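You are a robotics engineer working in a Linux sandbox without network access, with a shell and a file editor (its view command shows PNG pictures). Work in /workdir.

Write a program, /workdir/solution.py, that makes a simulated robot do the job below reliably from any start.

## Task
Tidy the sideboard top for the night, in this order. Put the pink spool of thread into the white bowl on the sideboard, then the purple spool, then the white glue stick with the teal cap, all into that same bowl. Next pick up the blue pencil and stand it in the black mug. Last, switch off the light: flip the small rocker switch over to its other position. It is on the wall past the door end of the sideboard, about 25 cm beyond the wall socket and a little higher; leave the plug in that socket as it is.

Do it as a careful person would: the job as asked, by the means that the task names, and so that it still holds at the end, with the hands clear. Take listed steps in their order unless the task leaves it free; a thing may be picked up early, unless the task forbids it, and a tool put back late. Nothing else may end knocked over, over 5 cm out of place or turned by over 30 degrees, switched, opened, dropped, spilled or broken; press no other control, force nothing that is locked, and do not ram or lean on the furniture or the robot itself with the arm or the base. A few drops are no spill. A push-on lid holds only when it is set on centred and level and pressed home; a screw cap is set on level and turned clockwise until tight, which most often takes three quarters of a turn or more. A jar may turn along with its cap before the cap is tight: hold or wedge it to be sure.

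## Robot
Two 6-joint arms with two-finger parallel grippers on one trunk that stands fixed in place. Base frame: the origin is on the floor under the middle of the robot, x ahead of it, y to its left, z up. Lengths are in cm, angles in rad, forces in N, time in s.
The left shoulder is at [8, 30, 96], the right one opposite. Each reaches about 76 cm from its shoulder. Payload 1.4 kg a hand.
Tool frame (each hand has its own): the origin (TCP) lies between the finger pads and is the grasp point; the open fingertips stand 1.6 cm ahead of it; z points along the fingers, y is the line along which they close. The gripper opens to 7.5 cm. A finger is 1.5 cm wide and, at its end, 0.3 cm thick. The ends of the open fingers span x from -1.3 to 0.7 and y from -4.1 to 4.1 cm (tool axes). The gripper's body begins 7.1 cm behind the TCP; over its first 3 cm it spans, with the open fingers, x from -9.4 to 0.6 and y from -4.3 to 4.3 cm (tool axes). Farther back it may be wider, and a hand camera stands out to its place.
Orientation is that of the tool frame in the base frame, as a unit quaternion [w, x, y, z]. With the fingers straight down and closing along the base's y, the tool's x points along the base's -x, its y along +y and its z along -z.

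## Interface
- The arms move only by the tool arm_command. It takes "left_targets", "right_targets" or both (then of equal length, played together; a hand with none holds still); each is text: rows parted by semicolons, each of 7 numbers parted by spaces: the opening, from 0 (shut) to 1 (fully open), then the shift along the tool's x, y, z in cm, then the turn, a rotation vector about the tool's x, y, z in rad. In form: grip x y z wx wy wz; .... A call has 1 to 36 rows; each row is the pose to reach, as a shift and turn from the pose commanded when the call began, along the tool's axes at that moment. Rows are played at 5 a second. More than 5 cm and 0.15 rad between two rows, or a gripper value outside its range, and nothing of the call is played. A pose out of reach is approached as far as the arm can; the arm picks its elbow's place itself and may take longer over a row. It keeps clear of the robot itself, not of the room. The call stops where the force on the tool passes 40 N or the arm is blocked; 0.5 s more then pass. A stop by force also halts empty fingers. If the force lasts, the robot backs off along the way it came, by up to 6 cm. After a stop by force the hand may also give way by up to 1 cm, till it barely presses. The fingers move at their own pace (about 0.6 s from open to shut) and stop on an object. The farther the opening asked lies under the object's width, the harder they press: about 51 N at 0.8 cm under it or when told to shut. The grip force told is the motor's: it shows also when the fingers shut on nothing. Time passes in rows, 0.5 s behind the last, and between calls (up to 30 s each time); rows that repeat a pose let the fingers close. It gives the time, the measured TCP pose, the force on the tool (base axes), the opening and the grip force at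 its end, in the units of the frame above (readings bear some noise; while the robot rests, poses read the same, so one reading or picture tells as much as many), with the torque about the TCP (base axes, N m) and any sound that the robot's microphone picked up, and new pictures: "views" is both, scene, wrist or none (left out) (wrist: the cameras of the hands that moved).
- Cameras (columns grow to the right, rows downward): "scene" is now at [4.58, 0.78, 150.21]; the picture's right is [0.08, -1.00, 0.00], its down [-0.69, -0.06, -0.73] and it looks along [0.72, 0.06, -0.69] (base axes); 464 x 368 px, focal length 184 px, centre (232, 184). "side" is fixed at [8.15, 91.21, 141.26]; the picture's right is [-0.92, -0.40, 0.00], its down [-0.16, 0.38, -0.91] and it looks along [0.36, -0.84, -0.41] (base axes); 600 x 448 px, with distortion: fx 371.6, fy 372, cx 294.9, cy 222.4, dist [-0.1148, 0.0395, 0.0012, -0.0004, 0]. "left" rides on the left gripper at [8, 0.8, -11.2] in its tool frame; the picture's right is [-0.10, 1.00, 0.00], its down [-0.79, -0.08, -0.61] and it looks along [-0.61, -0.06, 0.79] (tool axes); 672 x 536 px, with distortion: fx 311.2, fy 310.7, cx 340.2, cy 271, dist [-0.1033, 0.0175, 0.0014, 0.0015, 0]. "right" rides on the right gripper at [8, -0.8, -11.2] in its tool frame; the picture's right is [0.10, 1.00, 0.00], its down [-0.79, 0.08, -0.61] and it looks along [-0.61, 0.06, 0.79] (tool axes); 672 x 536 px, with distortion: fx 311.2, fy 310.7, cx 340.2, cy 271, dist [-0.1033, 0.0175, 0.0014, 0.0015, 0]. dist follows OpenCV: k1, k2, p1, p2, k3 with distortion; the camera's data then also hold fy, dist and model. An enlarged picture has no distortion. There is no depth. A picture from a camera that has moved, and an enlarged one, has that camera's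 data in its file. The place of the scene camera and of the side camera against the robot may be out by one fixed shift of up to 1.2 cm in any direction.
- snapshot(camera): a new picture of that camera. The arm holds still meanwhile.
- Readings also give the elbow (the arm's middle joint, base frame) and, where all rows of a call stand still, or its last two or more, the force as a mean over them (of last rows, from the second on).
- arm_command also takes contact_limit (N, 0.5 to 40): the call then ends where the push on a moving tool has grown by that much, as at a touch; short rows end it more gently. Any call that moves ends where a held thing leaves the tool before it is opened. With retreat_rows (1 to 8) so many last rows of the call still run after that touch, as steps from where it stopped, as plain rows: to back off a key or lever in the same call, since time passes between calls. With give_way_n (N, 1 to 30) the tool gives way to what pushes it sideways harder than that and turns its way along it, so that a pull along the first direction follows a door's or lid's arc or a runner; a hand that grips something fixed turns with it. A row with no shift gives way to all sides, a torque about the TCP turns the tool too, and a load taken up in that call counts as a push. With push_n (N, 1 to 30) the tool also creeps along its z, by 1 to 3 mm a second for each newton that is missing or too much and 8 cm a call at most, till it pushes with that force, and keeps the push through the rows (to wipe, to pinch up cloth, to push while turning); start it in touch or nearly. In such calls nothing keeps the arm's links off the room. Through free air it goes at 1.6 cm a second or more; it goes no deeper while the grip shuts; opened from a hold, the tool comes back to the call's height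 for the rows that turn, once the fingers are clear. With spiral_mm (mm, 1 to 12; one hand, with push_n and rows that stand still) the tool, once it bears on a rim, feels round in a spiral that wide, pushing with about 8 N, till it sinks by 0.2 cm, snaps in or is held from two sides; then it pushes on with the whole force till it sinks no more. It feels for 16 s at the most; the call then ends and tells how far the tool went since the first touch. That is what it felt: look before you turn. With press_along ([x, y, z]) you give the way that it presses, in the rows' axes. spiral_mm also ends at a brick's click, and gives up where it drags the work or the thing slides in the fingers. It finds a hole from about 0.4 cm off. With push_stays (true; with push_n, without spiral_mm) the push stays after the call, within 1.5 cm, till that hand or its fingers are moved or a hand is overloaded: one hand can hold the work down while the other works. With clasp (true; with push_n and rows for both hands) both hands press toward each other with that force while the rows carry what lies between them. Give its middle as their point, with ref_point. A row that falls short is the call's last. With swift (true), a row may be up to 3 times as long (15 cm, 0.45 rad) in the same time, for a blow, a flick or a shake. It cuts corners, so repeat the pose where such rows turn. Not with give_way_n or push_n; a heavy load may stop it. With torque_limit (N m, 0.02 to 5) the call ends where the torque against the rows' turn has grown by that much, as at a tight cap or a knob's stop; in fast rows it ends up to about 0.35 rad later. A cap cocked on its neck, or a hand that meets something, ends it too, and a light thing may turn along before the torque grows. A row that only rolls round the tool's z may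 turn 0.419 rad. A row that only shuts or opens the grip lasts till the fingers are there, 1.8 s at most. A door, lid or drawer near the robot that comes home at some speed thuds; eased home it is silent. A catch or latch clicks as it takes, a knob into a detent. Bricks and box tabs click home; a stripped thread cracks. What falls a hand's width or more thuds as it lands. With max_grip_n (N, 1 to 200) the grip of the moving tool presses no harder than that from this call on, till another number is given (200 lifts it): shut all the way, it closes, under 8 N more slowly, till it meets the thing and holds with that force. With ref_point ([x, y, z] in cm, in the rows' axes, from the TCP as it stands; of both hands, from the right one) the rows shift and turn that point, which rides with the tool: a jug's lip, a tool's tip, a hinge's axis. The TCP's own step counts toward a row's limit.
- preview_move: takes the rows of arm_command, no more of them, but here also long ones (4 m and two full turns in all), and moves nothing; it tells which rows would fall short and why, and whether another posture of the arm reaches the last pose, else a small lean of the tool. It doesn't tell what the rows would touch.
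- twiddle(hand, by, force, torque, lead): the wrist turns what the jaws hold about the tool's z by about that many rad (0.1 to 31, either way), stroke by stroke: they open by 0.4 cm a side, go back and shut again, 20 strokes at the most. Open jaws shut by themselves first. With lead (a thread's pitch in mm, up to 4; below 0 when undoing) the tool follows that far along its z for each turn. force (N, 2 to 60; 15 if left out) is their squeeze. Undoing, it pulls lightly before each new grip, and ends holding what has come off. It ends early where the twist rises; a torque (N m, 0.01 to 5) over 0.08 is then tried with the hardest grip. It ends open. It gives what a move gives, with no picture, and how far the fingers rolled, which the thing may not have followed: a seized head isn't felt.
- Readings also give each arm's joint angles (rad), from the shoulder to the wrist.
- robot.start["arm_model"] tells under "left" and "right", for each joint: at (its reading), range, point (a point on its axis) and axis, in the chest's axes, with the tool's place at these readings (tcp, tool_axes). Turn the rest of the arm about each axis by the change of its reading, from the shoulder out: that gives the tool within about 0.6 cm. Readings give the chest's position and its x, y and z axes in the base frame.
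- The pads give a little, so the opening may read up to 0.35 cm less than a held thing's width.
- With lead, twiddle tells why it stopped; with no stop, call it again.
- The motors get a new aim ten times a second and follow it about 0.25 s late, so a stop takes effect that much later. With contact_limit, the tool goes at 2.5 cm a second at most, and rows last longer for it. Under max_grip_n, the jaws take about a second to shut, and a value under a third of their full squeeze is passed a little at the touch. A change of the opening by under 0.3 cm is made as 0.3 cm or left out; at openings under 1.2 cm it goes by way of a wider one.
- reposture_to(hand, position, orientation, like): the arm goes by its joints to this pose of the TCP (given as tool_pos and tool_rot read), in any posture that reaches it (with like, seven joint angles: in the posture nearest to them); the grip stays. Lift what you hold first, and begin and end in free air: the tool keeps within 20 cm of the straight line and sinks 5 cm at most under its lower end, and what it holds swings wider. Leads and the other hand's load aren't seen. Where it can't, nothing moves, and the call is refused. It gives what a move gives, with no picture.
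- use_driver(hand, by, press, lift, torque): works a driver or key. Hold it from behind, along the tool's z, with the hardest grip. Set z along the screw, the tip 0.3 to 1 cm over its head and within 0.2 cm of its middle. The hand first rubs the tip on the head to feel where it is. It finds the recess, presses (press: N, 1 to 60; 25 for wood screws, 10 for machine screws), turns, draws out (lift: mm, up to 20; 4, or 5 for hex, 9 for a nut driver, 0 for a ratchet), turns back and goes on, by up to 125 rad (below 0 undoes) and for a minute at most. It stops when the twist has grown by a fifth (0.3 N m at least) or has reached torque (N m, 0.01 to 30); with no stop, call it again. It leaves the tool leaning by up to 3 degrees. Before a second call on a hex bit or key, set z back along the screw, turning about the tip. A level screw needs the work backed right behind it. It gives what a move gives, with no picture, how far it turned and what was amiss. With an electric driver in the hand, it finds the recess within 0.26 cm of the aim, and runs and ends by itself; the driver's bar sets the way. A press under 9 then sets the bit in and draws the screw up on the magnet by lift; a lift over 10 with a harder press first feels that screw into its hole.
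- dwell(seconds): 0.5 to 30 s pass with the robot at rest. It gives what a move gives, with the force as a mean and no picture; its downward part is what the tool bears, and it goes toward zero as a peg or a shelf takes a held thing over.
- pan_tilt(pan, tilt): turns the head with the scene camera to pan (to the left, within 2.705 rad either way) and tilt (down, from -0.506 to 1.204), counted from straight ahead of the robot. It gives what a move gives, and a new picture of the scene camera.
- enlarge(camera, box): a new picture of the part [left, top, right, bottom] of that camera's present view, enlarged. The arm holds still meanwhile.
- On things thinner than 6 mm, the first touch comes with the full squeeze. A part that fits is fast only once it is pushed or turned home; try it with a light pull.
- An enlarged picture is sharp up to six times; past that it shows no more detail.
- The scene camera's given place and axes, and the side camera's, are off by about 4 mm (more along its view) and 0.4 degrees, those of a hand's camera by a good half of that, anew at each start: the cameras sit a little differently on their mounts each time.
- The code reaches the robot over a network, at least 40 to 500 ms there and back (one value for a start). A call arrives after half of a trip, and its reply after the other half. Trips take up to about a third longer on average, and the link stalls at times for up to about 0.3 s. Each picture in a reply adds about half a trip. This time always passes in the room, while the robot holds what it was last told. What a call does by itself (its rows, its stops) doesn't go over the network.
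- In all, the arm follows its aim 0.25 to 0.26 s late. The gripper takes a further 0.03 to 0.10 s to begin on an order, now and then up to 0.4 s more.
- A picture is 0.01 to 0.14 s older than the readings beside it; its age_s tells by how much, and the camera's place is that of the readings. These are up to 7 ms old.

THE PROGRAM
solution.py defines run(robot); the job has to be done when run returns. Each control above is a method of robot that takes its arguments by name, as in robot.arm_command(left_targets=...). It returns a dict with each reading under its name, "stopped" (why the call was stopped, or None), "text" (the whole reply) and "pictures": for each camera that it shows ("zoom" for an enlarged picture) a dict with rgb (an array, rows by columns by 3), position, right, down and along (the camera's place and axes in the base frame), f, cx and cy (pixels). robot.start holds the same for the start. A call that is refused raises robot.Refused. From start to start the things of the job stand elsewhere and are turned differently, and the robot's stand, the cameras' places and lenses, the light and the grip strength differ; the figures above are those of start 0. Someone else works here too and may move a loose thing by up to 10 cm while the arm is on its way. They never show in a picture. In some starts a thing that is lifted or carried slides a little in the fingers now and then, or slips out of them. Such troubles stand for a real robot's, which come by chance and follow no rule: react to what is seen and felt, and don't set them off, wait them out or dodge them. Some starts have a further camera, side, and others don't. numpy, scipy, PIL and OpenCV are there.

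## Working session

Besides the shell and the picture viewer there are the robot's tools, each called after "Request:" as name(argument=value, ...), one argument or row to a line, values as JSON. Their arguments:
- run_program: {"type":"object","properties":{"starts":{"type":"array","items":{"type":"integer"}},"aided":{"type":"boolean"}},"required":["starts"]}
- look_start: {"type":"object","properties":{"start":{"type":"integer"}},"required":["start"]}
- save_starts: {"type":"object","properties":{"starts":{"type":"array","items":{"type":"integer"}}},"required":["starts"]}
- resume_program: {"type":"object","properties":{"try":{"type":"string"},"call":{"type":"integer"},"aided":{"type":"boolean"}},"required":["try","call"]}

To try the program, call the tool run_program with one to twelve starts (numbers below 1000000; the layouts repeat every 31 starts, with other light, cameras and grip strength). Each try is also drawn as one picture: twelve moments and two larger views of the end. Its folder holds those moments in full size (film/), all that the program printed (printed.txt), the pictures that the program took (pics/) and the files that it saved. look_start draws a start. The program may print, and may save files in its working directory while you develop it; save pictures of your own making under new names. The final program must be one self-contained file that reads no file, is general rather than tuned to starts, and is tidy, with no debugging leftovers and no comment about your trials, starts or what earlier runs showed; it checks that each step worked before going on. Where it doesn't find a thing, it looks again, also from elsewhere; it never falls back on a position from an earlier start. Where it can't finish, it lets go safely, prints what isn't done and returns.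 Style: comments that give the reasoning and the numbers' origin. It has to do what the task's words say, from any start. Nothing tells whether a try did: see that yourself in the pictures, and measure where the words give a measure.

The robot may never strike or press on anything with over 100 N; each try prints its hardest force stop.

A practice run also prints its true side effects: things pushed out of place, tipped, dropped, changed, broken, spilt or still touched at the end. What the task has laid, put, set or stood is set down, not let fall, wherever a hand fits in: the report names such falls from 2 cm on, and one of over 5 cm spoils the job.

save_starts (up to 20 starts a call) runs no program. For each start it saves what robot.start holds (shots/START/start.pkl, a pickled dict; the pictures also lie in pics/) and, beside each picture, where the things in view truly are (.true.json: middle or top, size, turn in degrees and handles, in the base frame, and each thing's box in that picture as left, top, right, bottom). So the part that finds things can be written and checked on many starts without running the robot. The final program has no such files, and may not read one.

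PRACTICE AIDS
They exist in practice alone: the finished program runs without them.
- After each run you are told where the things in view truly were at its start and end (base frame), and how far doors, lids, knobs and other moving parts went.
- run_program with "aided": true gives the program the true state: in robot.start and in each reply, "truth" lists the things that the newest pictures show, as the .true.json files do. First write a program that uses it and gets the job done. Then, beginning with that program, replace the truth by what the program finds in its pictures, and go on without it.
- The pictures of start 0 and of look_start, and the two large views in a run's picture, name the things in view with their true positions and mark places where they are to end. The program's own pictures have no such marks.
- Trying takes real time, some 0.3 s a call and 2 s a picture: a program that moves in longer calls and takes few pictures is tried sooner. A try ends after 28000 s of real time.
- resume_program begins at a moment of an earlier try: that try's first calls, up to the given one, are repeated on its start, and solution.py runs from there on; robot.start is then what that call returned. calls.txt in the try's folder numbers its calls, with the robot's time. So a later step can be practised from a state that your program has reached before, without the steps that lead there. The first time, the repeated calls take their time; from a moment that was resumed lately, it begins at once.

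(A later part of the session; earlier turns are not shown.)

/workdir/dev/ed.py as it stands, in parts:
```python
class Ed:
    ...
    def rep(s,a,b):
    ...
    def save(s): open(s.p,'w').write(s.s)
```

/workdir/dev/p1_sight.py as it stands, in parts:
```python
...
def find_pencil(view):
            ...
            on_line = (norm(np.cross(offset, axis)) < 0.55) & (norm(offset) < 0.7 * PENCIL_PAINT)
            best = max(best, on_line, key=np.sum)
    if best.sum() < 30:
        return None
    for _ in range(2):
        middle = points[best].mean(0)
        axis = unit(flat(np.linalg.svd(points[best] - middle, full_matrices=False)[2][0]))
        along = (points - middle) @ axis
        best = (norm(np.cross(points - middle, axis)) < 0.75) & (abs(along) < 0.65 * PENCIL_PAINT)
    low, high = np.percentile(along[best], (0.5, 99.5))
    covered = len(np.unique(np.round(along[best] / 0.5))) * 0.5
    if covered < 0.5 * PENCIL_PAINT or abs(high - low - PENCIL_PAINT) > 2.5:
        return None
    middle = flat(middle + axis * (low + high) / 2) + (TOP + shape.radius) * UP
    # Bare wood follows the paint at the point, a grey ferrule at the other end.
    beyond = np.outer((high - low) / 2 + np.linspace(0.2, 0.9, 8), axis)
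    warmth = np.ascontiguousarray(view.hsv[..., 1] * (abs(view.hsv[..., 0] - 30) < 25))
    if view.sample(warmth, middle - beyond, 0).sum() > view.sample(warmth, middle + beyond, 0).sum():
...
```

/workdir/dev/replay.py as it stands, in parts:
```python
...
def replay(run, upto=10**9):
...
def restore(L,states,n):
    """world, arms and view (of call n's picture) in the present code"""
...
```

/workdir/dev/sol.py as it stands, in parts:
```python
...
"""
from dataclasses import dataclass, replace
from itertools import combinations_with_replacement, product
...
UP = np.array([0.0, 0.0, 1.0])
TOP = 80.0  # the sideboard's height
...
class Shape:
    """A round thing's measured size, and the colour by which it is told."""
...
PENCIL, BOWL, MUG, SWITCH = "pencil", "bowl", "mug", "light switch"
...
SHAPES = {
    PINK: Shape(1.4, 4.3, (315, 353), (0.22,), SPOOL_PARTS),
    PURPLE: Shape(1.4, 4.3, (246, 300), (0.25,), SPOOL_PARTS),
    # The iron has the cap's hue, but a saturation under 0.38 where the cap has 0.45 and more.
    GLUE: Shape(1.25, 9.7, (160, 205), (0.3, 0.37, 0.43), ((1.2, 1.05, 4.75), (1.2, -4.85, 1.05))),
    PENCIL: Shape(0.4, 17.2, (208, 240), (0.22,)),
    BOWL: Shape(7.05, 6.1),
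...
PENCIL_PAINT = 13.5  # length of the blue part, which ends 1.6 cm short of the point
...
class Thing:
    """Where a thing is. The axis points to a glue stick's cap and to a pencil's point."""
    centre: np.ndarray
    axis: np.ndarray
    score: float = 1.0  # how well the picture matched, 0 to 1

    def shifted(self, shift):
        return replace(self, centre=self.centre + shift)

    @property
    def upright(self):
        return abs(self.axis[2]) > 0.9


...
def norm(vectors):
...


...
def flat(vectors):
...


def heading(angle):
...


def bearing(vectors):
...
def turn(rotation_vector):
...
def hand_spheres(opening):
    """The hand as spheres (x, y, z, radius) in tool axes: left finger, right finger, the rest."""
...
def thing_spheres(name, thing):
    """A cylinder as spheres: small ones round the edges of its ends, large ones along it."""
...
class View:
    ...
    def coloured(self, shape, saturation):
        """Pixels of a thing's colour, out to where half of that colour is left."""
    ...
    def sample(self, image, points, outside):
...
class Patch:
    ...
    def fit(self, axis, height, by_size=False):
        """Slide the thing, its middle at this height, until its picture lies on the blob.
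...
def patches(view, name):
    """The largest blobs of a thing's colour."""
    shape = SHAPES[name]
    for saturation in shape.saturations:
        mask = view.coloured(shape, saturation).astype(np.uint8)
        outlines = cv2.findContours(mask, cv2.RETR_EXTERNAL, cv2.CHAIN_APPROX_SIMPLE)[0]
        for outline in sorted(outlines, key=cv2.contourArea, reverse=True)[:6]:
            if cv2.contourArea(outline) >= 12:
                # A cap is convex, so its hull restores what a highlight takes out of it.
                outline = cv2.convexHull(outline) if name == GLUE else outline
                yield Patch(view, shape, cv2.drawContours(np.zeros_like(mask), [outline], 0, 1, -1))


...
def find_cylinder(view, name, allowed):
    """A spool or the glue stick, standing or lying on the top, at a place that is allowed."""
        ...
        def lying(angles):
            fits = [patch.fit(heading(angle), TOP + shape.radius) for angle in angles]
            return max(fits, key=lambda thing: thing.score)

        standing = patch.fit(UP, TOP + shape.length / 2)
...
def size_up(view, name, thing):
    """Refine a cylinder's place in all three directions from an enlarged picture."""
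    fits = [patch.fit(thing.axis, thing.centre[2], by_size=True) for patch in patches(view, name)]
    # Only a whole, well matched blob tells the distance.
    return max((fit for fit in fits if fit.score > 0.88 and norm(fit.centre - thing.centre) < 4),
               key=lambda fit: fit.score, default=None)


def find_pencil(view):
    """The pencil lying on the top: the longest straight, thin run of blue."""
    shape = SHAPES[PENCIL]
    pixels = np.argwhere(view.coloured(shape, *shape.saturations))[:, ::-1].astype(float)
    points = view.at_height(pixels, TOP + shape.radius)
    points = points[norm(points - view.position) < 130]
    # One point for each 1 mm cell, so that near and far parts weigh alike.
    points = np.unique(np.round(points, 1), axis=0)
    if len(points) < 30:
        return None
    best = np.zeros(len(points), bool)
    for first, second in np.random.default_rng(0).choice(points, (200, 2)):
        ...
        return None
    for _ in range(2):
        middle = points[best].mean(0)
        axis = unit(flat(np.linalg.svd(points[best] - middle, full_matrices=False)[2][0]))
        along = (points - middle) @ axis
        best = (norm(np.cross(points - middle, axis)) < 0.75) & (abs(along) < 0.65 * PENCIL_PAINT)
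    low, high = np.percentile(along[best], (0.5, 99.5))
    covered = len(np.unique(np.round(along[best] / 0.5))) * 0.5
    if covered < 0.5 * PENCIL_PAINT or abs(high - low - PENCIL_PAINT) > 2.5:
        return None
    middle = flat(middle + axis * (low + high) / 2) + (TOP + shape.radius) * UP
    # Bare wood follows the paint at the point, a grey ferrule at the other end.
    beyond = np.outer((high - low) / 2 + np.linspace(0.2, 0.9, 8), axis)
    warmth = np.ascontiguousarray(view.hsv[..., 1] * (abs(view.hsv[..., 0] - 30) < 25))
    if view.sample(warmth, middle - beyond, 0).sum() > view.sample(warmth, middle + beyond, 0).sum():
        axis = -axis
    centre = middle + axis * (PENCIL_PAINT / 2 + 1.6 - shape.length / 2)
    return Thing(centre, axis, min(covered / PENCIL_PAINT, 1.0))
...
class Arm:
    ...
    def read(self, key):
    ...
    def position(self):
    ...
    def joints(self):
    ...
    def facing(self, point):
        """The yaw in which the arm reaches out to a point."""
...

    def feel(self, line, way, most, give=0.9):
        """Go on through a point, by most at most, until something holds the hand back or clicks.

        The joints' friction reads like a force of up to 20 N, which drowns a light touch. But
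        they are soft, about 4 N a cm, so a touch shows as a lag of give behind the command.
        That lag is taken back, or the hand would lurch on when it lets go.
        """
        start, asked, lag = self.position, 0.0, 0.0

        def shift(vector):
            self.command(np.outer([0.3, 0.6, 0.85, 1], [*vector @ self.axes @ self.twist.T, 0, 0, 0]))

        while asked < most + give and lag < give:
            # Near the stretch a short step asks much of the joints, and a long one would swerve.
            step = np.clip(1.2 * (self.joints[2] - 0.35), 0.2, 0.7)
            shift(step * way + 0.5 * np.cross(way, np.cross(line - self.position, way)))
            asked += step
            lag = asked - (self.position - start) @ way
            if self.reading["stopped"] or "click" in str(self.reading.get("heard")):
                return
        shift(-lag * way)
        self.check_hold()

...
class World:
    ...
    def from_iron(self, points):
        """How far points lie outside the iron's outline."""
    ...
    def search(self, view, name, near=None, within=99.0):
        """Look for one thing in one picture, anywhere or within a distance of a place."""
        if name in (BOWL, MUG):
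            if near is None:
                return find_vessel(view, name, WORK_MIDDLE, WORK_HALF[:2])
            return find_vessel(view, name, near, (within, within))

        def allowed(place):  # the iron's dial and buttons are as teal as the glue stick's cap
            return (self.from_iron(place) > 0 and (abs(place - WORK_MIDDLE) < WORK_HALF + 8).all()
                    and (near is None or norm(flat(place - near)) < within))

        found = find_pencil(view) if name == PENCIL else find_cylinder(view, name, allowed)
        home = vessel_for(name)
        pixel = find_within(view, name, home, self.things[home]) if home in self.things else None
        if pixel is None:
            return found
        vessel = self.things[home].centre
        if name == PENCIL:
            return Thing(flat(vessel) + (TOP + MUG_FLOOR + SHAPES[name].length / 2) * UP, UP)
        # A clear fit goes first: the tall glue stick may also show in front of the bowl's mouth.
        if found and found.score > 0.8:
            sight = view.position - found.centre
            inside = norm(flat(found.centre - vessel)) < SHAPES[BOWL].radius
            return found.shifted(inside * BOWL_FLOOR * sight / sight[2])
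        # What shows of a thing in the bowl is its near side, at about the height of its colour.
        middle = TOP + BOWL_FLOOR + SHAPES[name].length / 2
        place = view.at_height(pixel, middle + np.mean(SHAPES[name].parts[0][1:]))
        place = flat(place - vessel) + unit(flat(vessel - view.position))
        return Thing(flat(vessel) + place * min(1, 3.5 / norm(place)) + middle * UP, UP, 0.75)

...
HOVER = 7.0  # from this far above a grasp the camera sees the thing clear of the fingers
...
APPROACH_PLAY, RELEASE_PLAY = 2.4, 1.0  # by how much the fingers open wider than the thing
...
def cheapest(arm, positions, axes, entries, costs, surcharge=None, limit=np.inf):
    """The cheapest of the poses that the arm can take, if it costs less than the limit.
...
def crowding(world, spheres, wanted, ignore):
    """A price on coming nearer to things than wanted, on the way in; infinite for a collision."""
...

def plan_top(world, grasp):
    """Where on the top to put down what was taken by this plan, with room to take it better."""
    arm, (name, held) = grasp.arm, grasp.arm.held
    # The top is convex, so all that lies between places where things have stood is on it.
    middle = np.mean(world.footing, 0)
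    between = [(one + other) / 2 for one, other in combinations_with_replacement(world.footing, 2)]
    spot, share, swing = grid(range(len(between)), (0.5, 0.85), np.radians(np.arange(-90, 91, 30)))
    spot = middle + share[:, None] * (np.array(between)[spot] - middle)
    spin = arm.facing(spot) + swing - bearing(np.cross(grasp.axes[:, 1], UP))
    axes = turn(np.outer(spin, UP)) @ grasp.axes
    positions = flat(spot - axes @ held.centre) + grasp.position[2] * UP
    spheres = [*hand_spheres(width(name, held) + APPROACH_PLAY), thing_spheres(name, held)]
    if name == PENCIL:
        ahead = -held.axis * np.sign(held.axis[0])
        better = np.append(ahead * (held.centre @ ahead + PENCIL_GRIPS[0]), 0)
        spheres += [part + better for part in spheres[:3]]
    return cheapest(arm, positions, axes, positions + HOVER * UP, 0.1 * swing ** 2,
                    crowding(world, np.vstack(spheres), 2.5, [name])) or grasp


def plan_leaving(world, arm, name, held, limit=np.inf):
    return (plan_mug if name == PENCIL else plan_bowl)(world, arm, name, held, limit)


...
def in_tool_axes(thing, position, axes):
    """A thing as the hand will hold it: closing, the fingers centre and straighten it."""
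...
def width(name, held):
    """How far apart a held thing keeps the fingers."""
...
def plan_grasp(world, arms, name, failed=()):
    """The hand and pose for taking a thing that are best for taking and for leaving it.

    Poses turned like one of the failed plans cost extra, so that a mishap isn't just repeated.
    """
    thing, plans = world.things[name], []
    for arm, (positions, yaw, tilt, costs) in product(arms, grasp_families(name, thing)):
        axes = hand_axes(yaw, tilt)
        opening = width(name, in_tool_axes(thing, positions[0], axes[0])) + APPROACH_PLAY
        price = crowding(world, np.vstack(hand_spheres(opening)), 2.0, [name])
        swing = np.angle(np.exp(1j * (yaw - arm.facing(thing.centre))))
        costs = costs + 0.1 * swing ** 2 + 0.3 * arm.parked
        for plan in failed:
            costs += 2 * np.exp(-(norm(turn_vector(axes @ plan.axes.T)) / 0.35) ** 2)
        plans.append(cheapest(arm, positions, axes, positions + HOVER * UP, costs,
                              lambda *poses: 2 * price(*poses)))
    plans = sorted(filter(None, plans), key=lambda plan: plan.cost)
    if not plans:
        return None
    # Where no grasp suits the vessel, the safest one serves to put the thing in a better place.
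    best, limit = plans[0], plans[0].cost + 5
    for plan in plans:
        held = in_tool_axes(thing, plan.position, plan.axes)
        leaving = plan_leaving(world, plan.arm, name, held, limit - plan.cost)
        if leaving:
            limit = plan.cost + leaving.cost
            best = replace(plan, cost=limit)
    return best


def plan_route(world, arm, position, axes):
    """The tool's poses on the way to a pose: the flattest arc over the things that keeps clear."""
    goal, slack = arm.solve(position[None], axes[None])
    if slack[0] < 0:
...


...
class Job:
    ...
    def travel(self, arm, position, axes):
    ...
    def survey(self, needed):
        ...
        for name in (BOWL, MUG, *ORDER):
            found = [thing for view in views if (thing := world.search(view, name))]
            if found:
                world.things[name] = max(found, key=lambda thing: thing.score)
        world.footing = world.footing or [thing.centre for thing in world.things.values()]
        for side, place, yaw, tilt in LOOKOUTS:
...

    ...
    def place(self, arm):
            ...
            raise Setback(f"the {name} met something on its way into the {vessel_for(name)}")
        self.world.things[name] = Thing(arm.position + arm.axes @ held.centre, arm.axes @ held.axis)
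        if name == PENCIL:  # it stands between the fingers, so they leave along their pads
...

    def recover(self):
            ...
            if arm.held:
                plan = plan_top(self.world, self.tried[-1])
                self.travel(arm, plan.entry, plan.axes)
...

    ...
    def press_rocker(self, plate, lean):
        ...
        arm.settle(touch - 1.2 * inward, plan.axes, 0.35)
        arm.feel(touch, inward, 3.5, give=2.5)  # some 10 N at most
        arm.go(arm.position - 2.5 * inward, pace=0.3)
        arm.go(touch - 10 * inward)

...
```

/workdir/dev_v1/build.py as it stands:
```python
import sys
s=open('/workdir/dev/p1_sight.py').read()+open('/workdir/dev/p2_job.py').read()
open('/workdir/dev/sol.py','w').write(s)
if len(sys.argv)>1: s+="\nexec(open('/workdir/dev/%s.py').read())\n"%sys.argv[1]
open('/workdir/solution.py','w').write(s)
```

View /workdir/m.png

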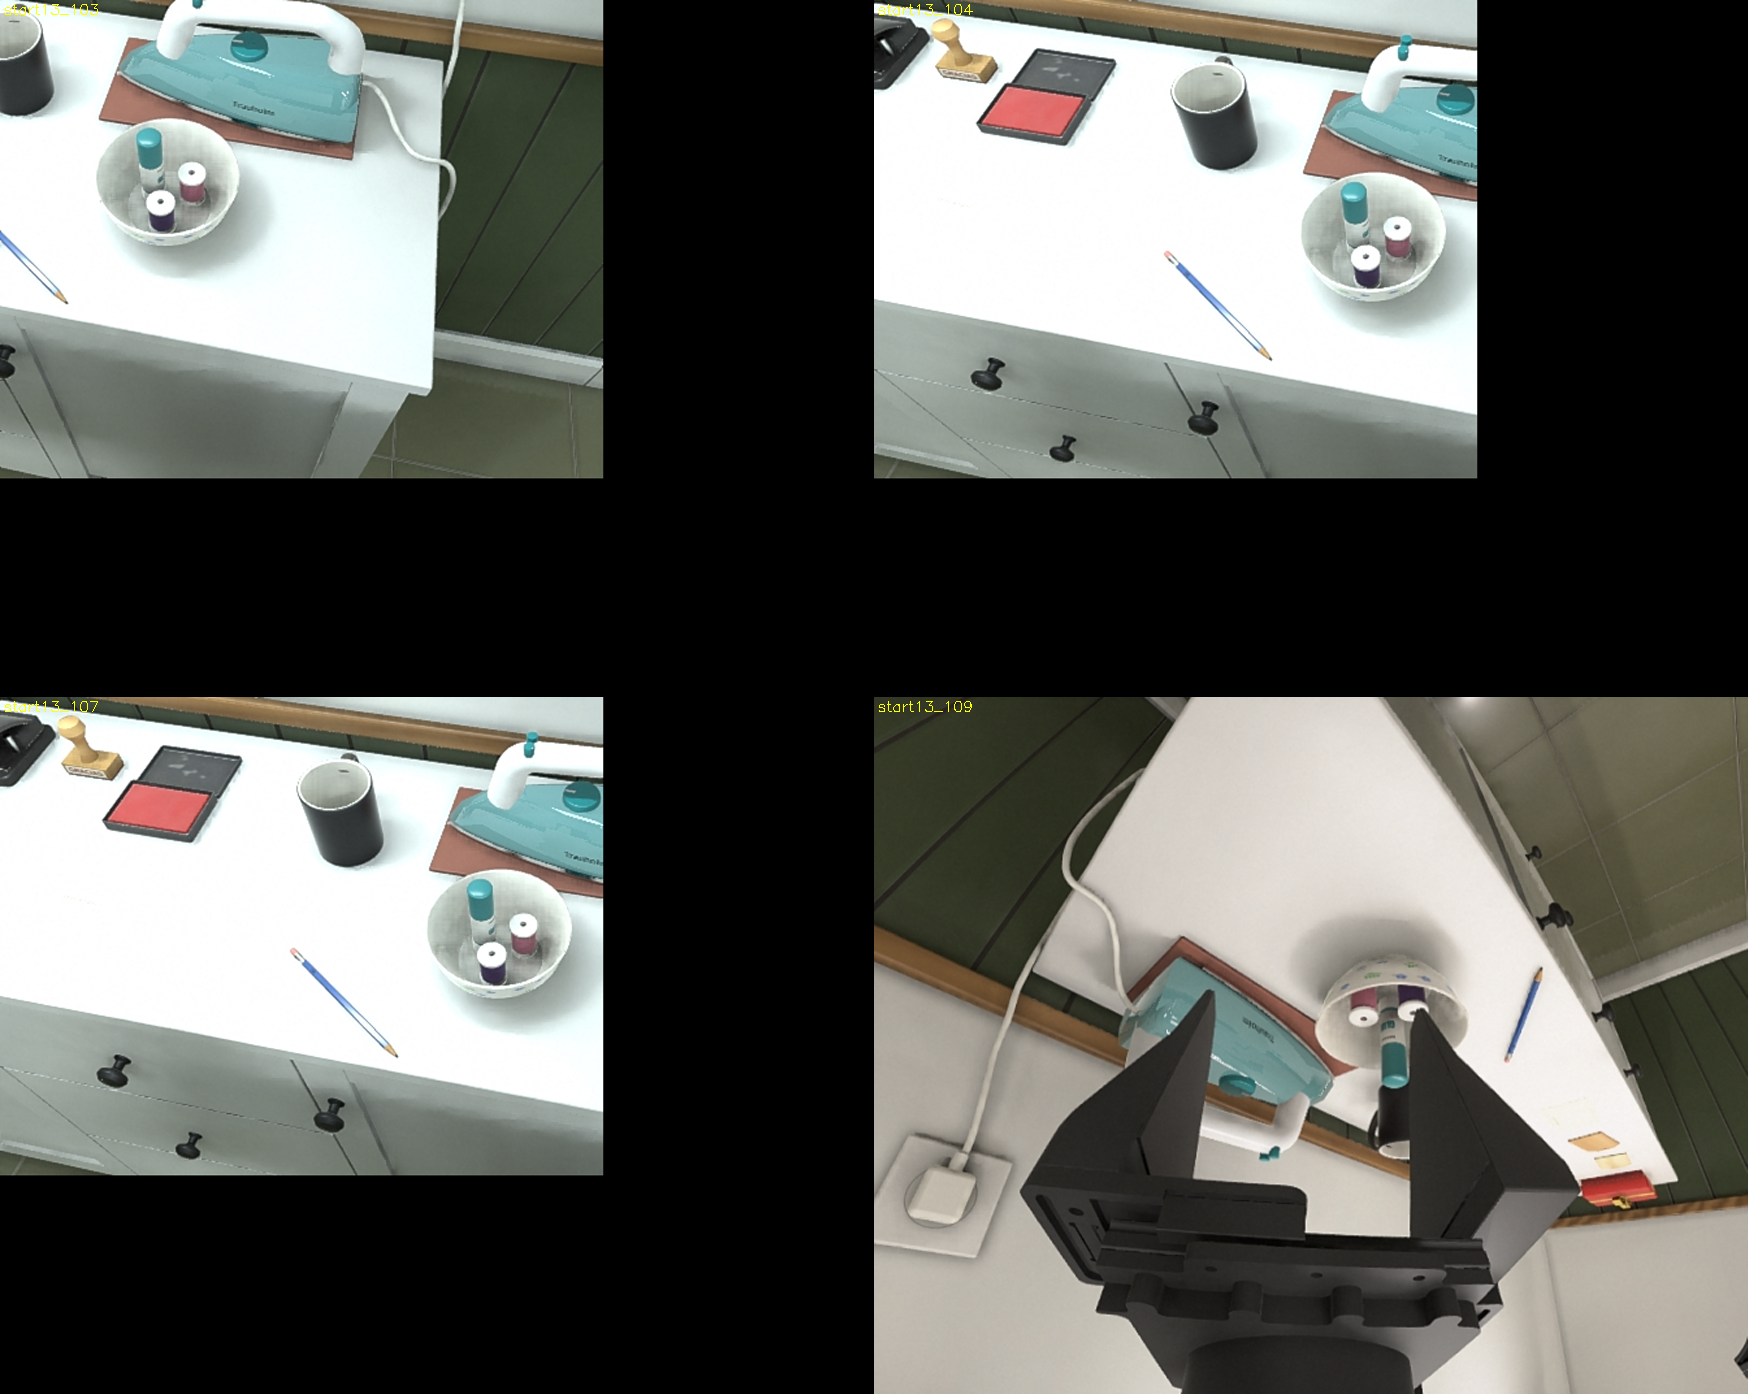

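```bash
cd /workdir/dev; cat ed.py; python3 - <<'EOF'
from ed import Ed
e=Ed('p1_sight.py')
e.rep('''PENCIL: Shape(0.4, 17.2, (208, 240), (0.22,)),''','''PENCIL: Shape(0.4, 17.2, (208, 240), (0.22, 0.1)),  # a glint may bleach half of it''')
e.rep('''def find_pencil(view):
''','''def find_pencil(view, saturation):
''')
e.rep("view.coloured(shape, *shape.saturations)","view.coloured(shape, saturation)")
e.rep('''    if covered < 0.5 * PENCIL_PAINT or abs(high - low - PENCIL_PAINT) > 2.5:
''','''    # Where one end is out of the picture or behind the hand, the other tells where it is.
    cut = view.sample(view.blind, middle + np.outer([low - 0.7, high + 0.7], axis), 1) > 0
    if cut[0] != cut[1] and high - low < PENCIL_PAINT:
        low, high = (high - PENCIL_PAINT, high) if cut[0] else (low, low + PENCIL_PAINT)
    if covered < 0.4 * PENCIL_PAINT or abs(high - low - PENCIL_PAINT) > 2.5:
''')
e.save()
e=Ed('p2_job.py')
e.rep('''        found = find_pencil(view) if name == PENCIL else find_cylinder(view, name, allowed)
''','''        if name == PENCIL:
            found = best_of(find_pencil(view, least) for least in SHAPES[name].saturations)
        else:
            found = find_cylinder(view, name, allowed)
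''')
e.rep('''            found = [thing for view in views if (thing := world.search(view, name))]
            if found:
                world.things[name] = max(found, key=lambda thing: thing.score)
''','''            if found := best_of(world.search(view, name) for view in views):
                world.things[name] = found
''')
s=e.s if hasattr(e,'s') else None
e.save()
s=open('p2_job.py').read()
i=s.index('def plan_top(');j=s.index('def plan_leaving(')
s=s[:i]+s[j:]
k=s.index('def plan_route(')
s=s[:k]+'''def plan_top(world, arms, grasp):
    """Where on the top to put down what was taken by this plan, so that it is easy to retake."""
    arm, (name, held) = grasp.arm, grasp.arm.held
    # The top is convex, so all that lies between places where things have stood is on it.
    middle = np.mean(world.footing, 0)
    spots = np.array([middle + share * ((one + other) / 2 - middle) for share in (0.5, 0.85)
                      for one, other in combinations_with_replacement(world.footing, 2)])
    room = np.min([world.from_iron(spots)] + [norm(flat(spots - thing.centre)) - SHAPES[other].radius
                                              for other, thing in world.things.items()], 0)
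    spheres = [*hand_spheres(width(name, held) + APPROACH_PLAY), thing_spheres(name, held)]
    best, limit = grasp, np.inf
    for swing in np.radians(np.arange(-90, 91, 30)):
        spin = arm.facing(spots) + swing - bearing(np.cross(grasp.axes[:, 1], UP))
        axes = turn(np.outer(spin, UP)) @ grasp.axes
        positions = flat(spots - axes @ held.centre) + grasp.position[2] * UP
        plan = cheapest(arm, positions, axes, positions + HOVER * UP, -0.05 * room,
                        crowding(world, np.vstack(spheres), 2.5, [name]))
        if plan:
            afterwards = copy(world)
            afterwards.things = {**world.things, name: held.placed(plan.position, plan.axes)}
            retake = plan_grasp(afterwards, arms, name)
            if retake and plan.cost + retake.cost < limit:
                best, limit = plan, plan.cost + retake.cost
    return best


'''+s[k:]
s=s.replace('''    best, limit = plans[0], plans[0].cost + 5
    for plan in plans:
        held = in_tool_axes(thing, plan.position, plan.axes)
        leaving = plan_leaving(world, plan.arm, name, held, limit - plan.cost)
        if leaving:
            limit = plan.cost + leaving.cost
            best = replace(plan, cost=limit)
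''','''    best = replace(plans[0], cost=plans[0].cost + 5)
    for plan in plans:
        held = in_tool_axes(thing, plan.position, plan.axes)
        if leaving := plan_leaving(world, plan.arm, name, held, best.cost - plan.cost):
            best = replace(plan, cost=plan.cost + leaving.cost)
''')
s=s.replace("plan_top(self.world, self.tried[-1])","plan_top(self.world, self.arms.values(), self.tried[-1])")
s=s.replace("Thing(arm.position + arm.axes @ held.centre, arm.axes @ held.axis)","held.placed(arm.position, arm.axes)")
s=s.replace("def feel(self, line, way, most, give=0.9):","def feel(self, line, way, most, give=0.9, stride=0.7):")
s=s.replace("step = np.clip(1.2 * (self.joints[2] - 0.35), 0.2, 0.7)","step = np.clip(1.2 * (self.joints[2] - 0.35), 0.2, stride)")
s=s.replace("        arm.feel(touch, inward, 3.5, give=2.5)  # some 10 N at most\n","        # Along its length the arm is stiff, so a stride is shorter than the rocker's travel.\n        arm.feel(touch, inward, 3.5, give=2.5, stride=0.3)\n")
open('p2_job.py','w').write(s)
s=open('p1_sight.py').read()
s=s.replace("from dataclasses import","from copy import copy\nfrom dataclasses import")
s=s.replace('''    @property
    def upright(self):
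        return abs(self.axis[2]) > 0.9
''','''    def placed(self, position, axes):
        """A thing that is given in tool axes, in the base frame."""
        return Thing(position + axes @ self.centre, axes @ self.axis)

    @property
    def upright(self):
        return abs(self.axis[2]) > 0.9


def best_of(things):
    return max(filter(None, things), key=lambda thing: thing.score, default=None)
''')
s=s.replace('''            fits = [patch.fit(heading(angle), TOP + shape.radius) for angle in angles]
            return max(fits, key=lambda thing: thing.score)
''','''            return best_of(patch.fit(heading(angle), TOP + shape.radius) for angle in angles)
''')
s=s.replace('''    return max((fit for fit in fits if fit.score > 0.88 and norm(fit.centre - thing.centre) < 4),
               key=lambda fit: fit.score, default=None)
''','''    return best_of(fit for fit in fits if fit.score > 0.88 and norm(fit.centre - thing.centre) < 4)
''')
open('p1_sight.py','w').write(s)
EOF
cd ..; python3 dev/build.py shim; cd dev; cat > t12.py <<'EOF'
from replay import *
import sol,time
from sol import *
np.set_printoptions(precision=2,suppress=True)
for run,ns in (('010_start9',(103,106,127,128,130,137)),('010_start13',(103,104,107,109,112))):
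    L,st=replay(run)
    for n in ns:
        w,arms,v=restore(L,st,n)
        print(run,n,[(t.centre,t.axis[:2],round(t.score,2)) if t else None for t in (find_pencil(v,s) for s in (.22,.1))])
L,st=replay('010_start9');w,arms,v=restore(L,st,101);p=plan_grasp(w,arms.values(),PENCIL);w.footing=[t[0] for t in st[14]['things'].values()]
a=p.arm;a.held=(PENCIL,in_tool_axes(w.things.pop(PENCIL),p.position,p.axes));t=time.time();q=plan_top(w,arms.values(),p);T=a.held[1].placed(q.position,q.axes);print(T,time.time()-t)
w.things[PENCIL]=T;r=plan_grasp(w,arms.values(),PENCIL);print(r.cost,r.arm.side,r.position,r.axes[:,2])
EOF
python3 t12.py
```

```text
class Ed:
    def __init__(s,p): s.p='/workdir/dev/'+p; s.s=open(s.p).read()
    def rep(s,a,b):
        assert s.s.count(a)==1,(s.s.count(a),a); s.s=s.s.replace(a,b)
    def cut(s,a,b,new):
        assert s.s.count(a)==1,(s.s.count(a),a); i=s.s.index(a); j=s.s.index(b,i); s.s=s.s[:i]+new+s.s[j:]
    def save(s): open(s.p,'w').write(s.s)
010_start9 103 [(array([45.26, 29.43, 80.4 ]), array([0.96, 0.26]), 1.0), (array([45.26, 29.43, 80.4 ]), array([0.96, 0.26]), 1.0)]
010_start9 106 [(array([44.86, 29.76, 80.4 ]), array([0.96, 0.26]), 1.0), (array([44.86, 29.76, 80.4 ]), array([0.96, 0.26]), 1.0)]
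010_start9 127 [(array([48.98,  7.56, 80.4 ]), array([ 0.88, -0.47]), 1.0), (array([48.98,  7.56, 80.4 ]), array([ 0.88, -0.47]), 1.0)]
010_start9 128 [(array([49.03,  7.53, 80.4 ]), array([ 0.89, -0.47]), 1.0), (array([49.03,  7.53, 80.4 ]), array([ 0.89, -0.47]), 1.0)]
010_start9 130 [(array([48.93,  7.29, 80.4 ]), array([ 0.88, -0.47]), 0.85), (array([48.93,  7.29, 80.4 ]), array([ 0.88, -0.47]), 0.85)]
010_start9 137 [(array([48.84,  7.33, 80.4 ]), array([ 0.89, -0.46]), 0.85), (array([48.84,  7.33, 80.4 ]), array([ 0.89, -0.46]), 0.85)]
010_start13 103 [None, (array([38.32, 28.82, 80.4 ]), array([-0.56, -0.83]), 0.48)]
010_start13 104 [None, (array([38.25, 28.7 , 80.4 ]), array([-0.56, -0.83]), 0.85)]
010_start13 107 [None, (array([38.25, 28.7 , 80.4 ]), array([-0.56, -0.83]), 0.85)]
010_start13 109 [(array([39.39, 28.89, 80.4 ]), array([-0.55, -0.84]), 1.0), (array([39.39, 28.89, 80.4 ]), array([-0.55, -0.84]), 1.0)]
010_start13 112 [(array([38.46, 27.84, 80.4 ]), array([0.56, 0.83]), 0.81), (array([38.44, 27.84, 80.4 ]), array([0.55, 0.83]), 0.85)]
Thing(centre=array([44.83,  0.41, 80.4 ]), axis=array([ 0.92,  0.39, -0.  ]), score=1.0) 4.535032749176025
0.8193487415488899 left [40.21 -1.52 81.76] [ 0.32  0.13 -0.94]
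```

```bash
cd /workdir/dev; python3 - <<'EOF'
from ed import Ed
e=Ed('p1_sight.py')
e.rep('''        best = (norm(np.cross(points - middle, axis)) < 0.75) & (abs(along) < 0.65 * PENCIL_PAINT)
''','''        aside = np.where(abs(along) < 0.65 * PENCIL_PAINT, norm(np.cross(points - middle, axis)), 9)
        best = aside < 0.75
    if best.sum() < 0.85 * (aside < 2).sum():  # a part of something broader
        return None
''')
e.save()
e=Ed('p2_job.py')
e.rep('''            found = best_of(find_pencil(view, least) for least in SHAPES[name].saturations)
''','''            vivid, pale = SHAPES[name].saturations
            found = find_pencil(view, vivid) or find_pencil(view, pale)
''')
e.save()
EOF
cd ..; python3 dev/build.py shim; cd dev; python3 t12.py | cut -c1-170
```

```text
010_start9 103 [(array([45.26, 29.43, 80.4 ]), array([0.96, 0.26]), 1.0), (array([45.26, 29.43, 80.4 ]), array([0.96, 0.26]), 1.0)]
010_start9 106 [(array([44.86, 29.76, 80.4 ]), array([0.96, 0.26]), 1.0), (array([44.86, 29.76, 80.4 ]), array([0.96, 0.26]), 1.0)]
010_start9 127 [(array([48.98,  7.56, 80.4 ]), array([ 0.88, -0.47]), 1.0), (array([48.98,  7.56, 80.4 ]), array([ 0.88, -0.47]), 1.0)]
010_start9 128 [(array([49.03,  7.53, 80.4 ]), array([ 0.89, -0.47]), 1.0), (array([49.03,  7.53, 80.4 ]), array([ 0.89, -0.47]), 1.0)]
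010_start9 130 [(array([48.93,  7.29, 80.4 ]), array([ 0.88, -0.47]), 0.85), (array([48.93,  7.29, 80.4 ]), array([ 0.88, -0.47]), 0.85)]
010_start9 137 [(array([48.84,  7.33, 80.4 ]), array([ 0.89, -0.46]), 0.85), (array([48.84,  7.33, 80.4 ]), array([ 0.89, -0.46]), 0.85)]
010_start13 103 [None, (array([38.32, 28.82, 80.4 ]), array([-0.56, -0.83]), 0.48)]
010_start13 104 [None, (array([38.25, 28.7 , 80.4 ]), array([-0.56, -0.83]), 0.85)]
010_start13 107 [None, (array([38.25, 28.7 , 80.4 ]), array([-0.56, -0.83]), 0.85)]
010_start13 109 [(array([39.39, 28.89, 80.4 ]), array([-0.55, -0.84]), 1.0), (array([39.39, 28.89, 80.4 ]), array([-0.55, -0.84]), 1.0)]
010_start13 112 [(array([38.46, 27.84, 80.4 ]), array([0.56, 0.83]), 0.81), (array([38.44, 27.84, 80.4 ]), array([0.55, 0.83]), 0.85)]
Thing(centre=array([44.83,  0.41, 80.4 ]), axis=array([ 0.92,  0.39, -0.  ]), score=1.0) 4.100878000259399
0.8193487415488899 left [40.21 -1.52 81.76] [ 0.32  0.13 -0.94]
```

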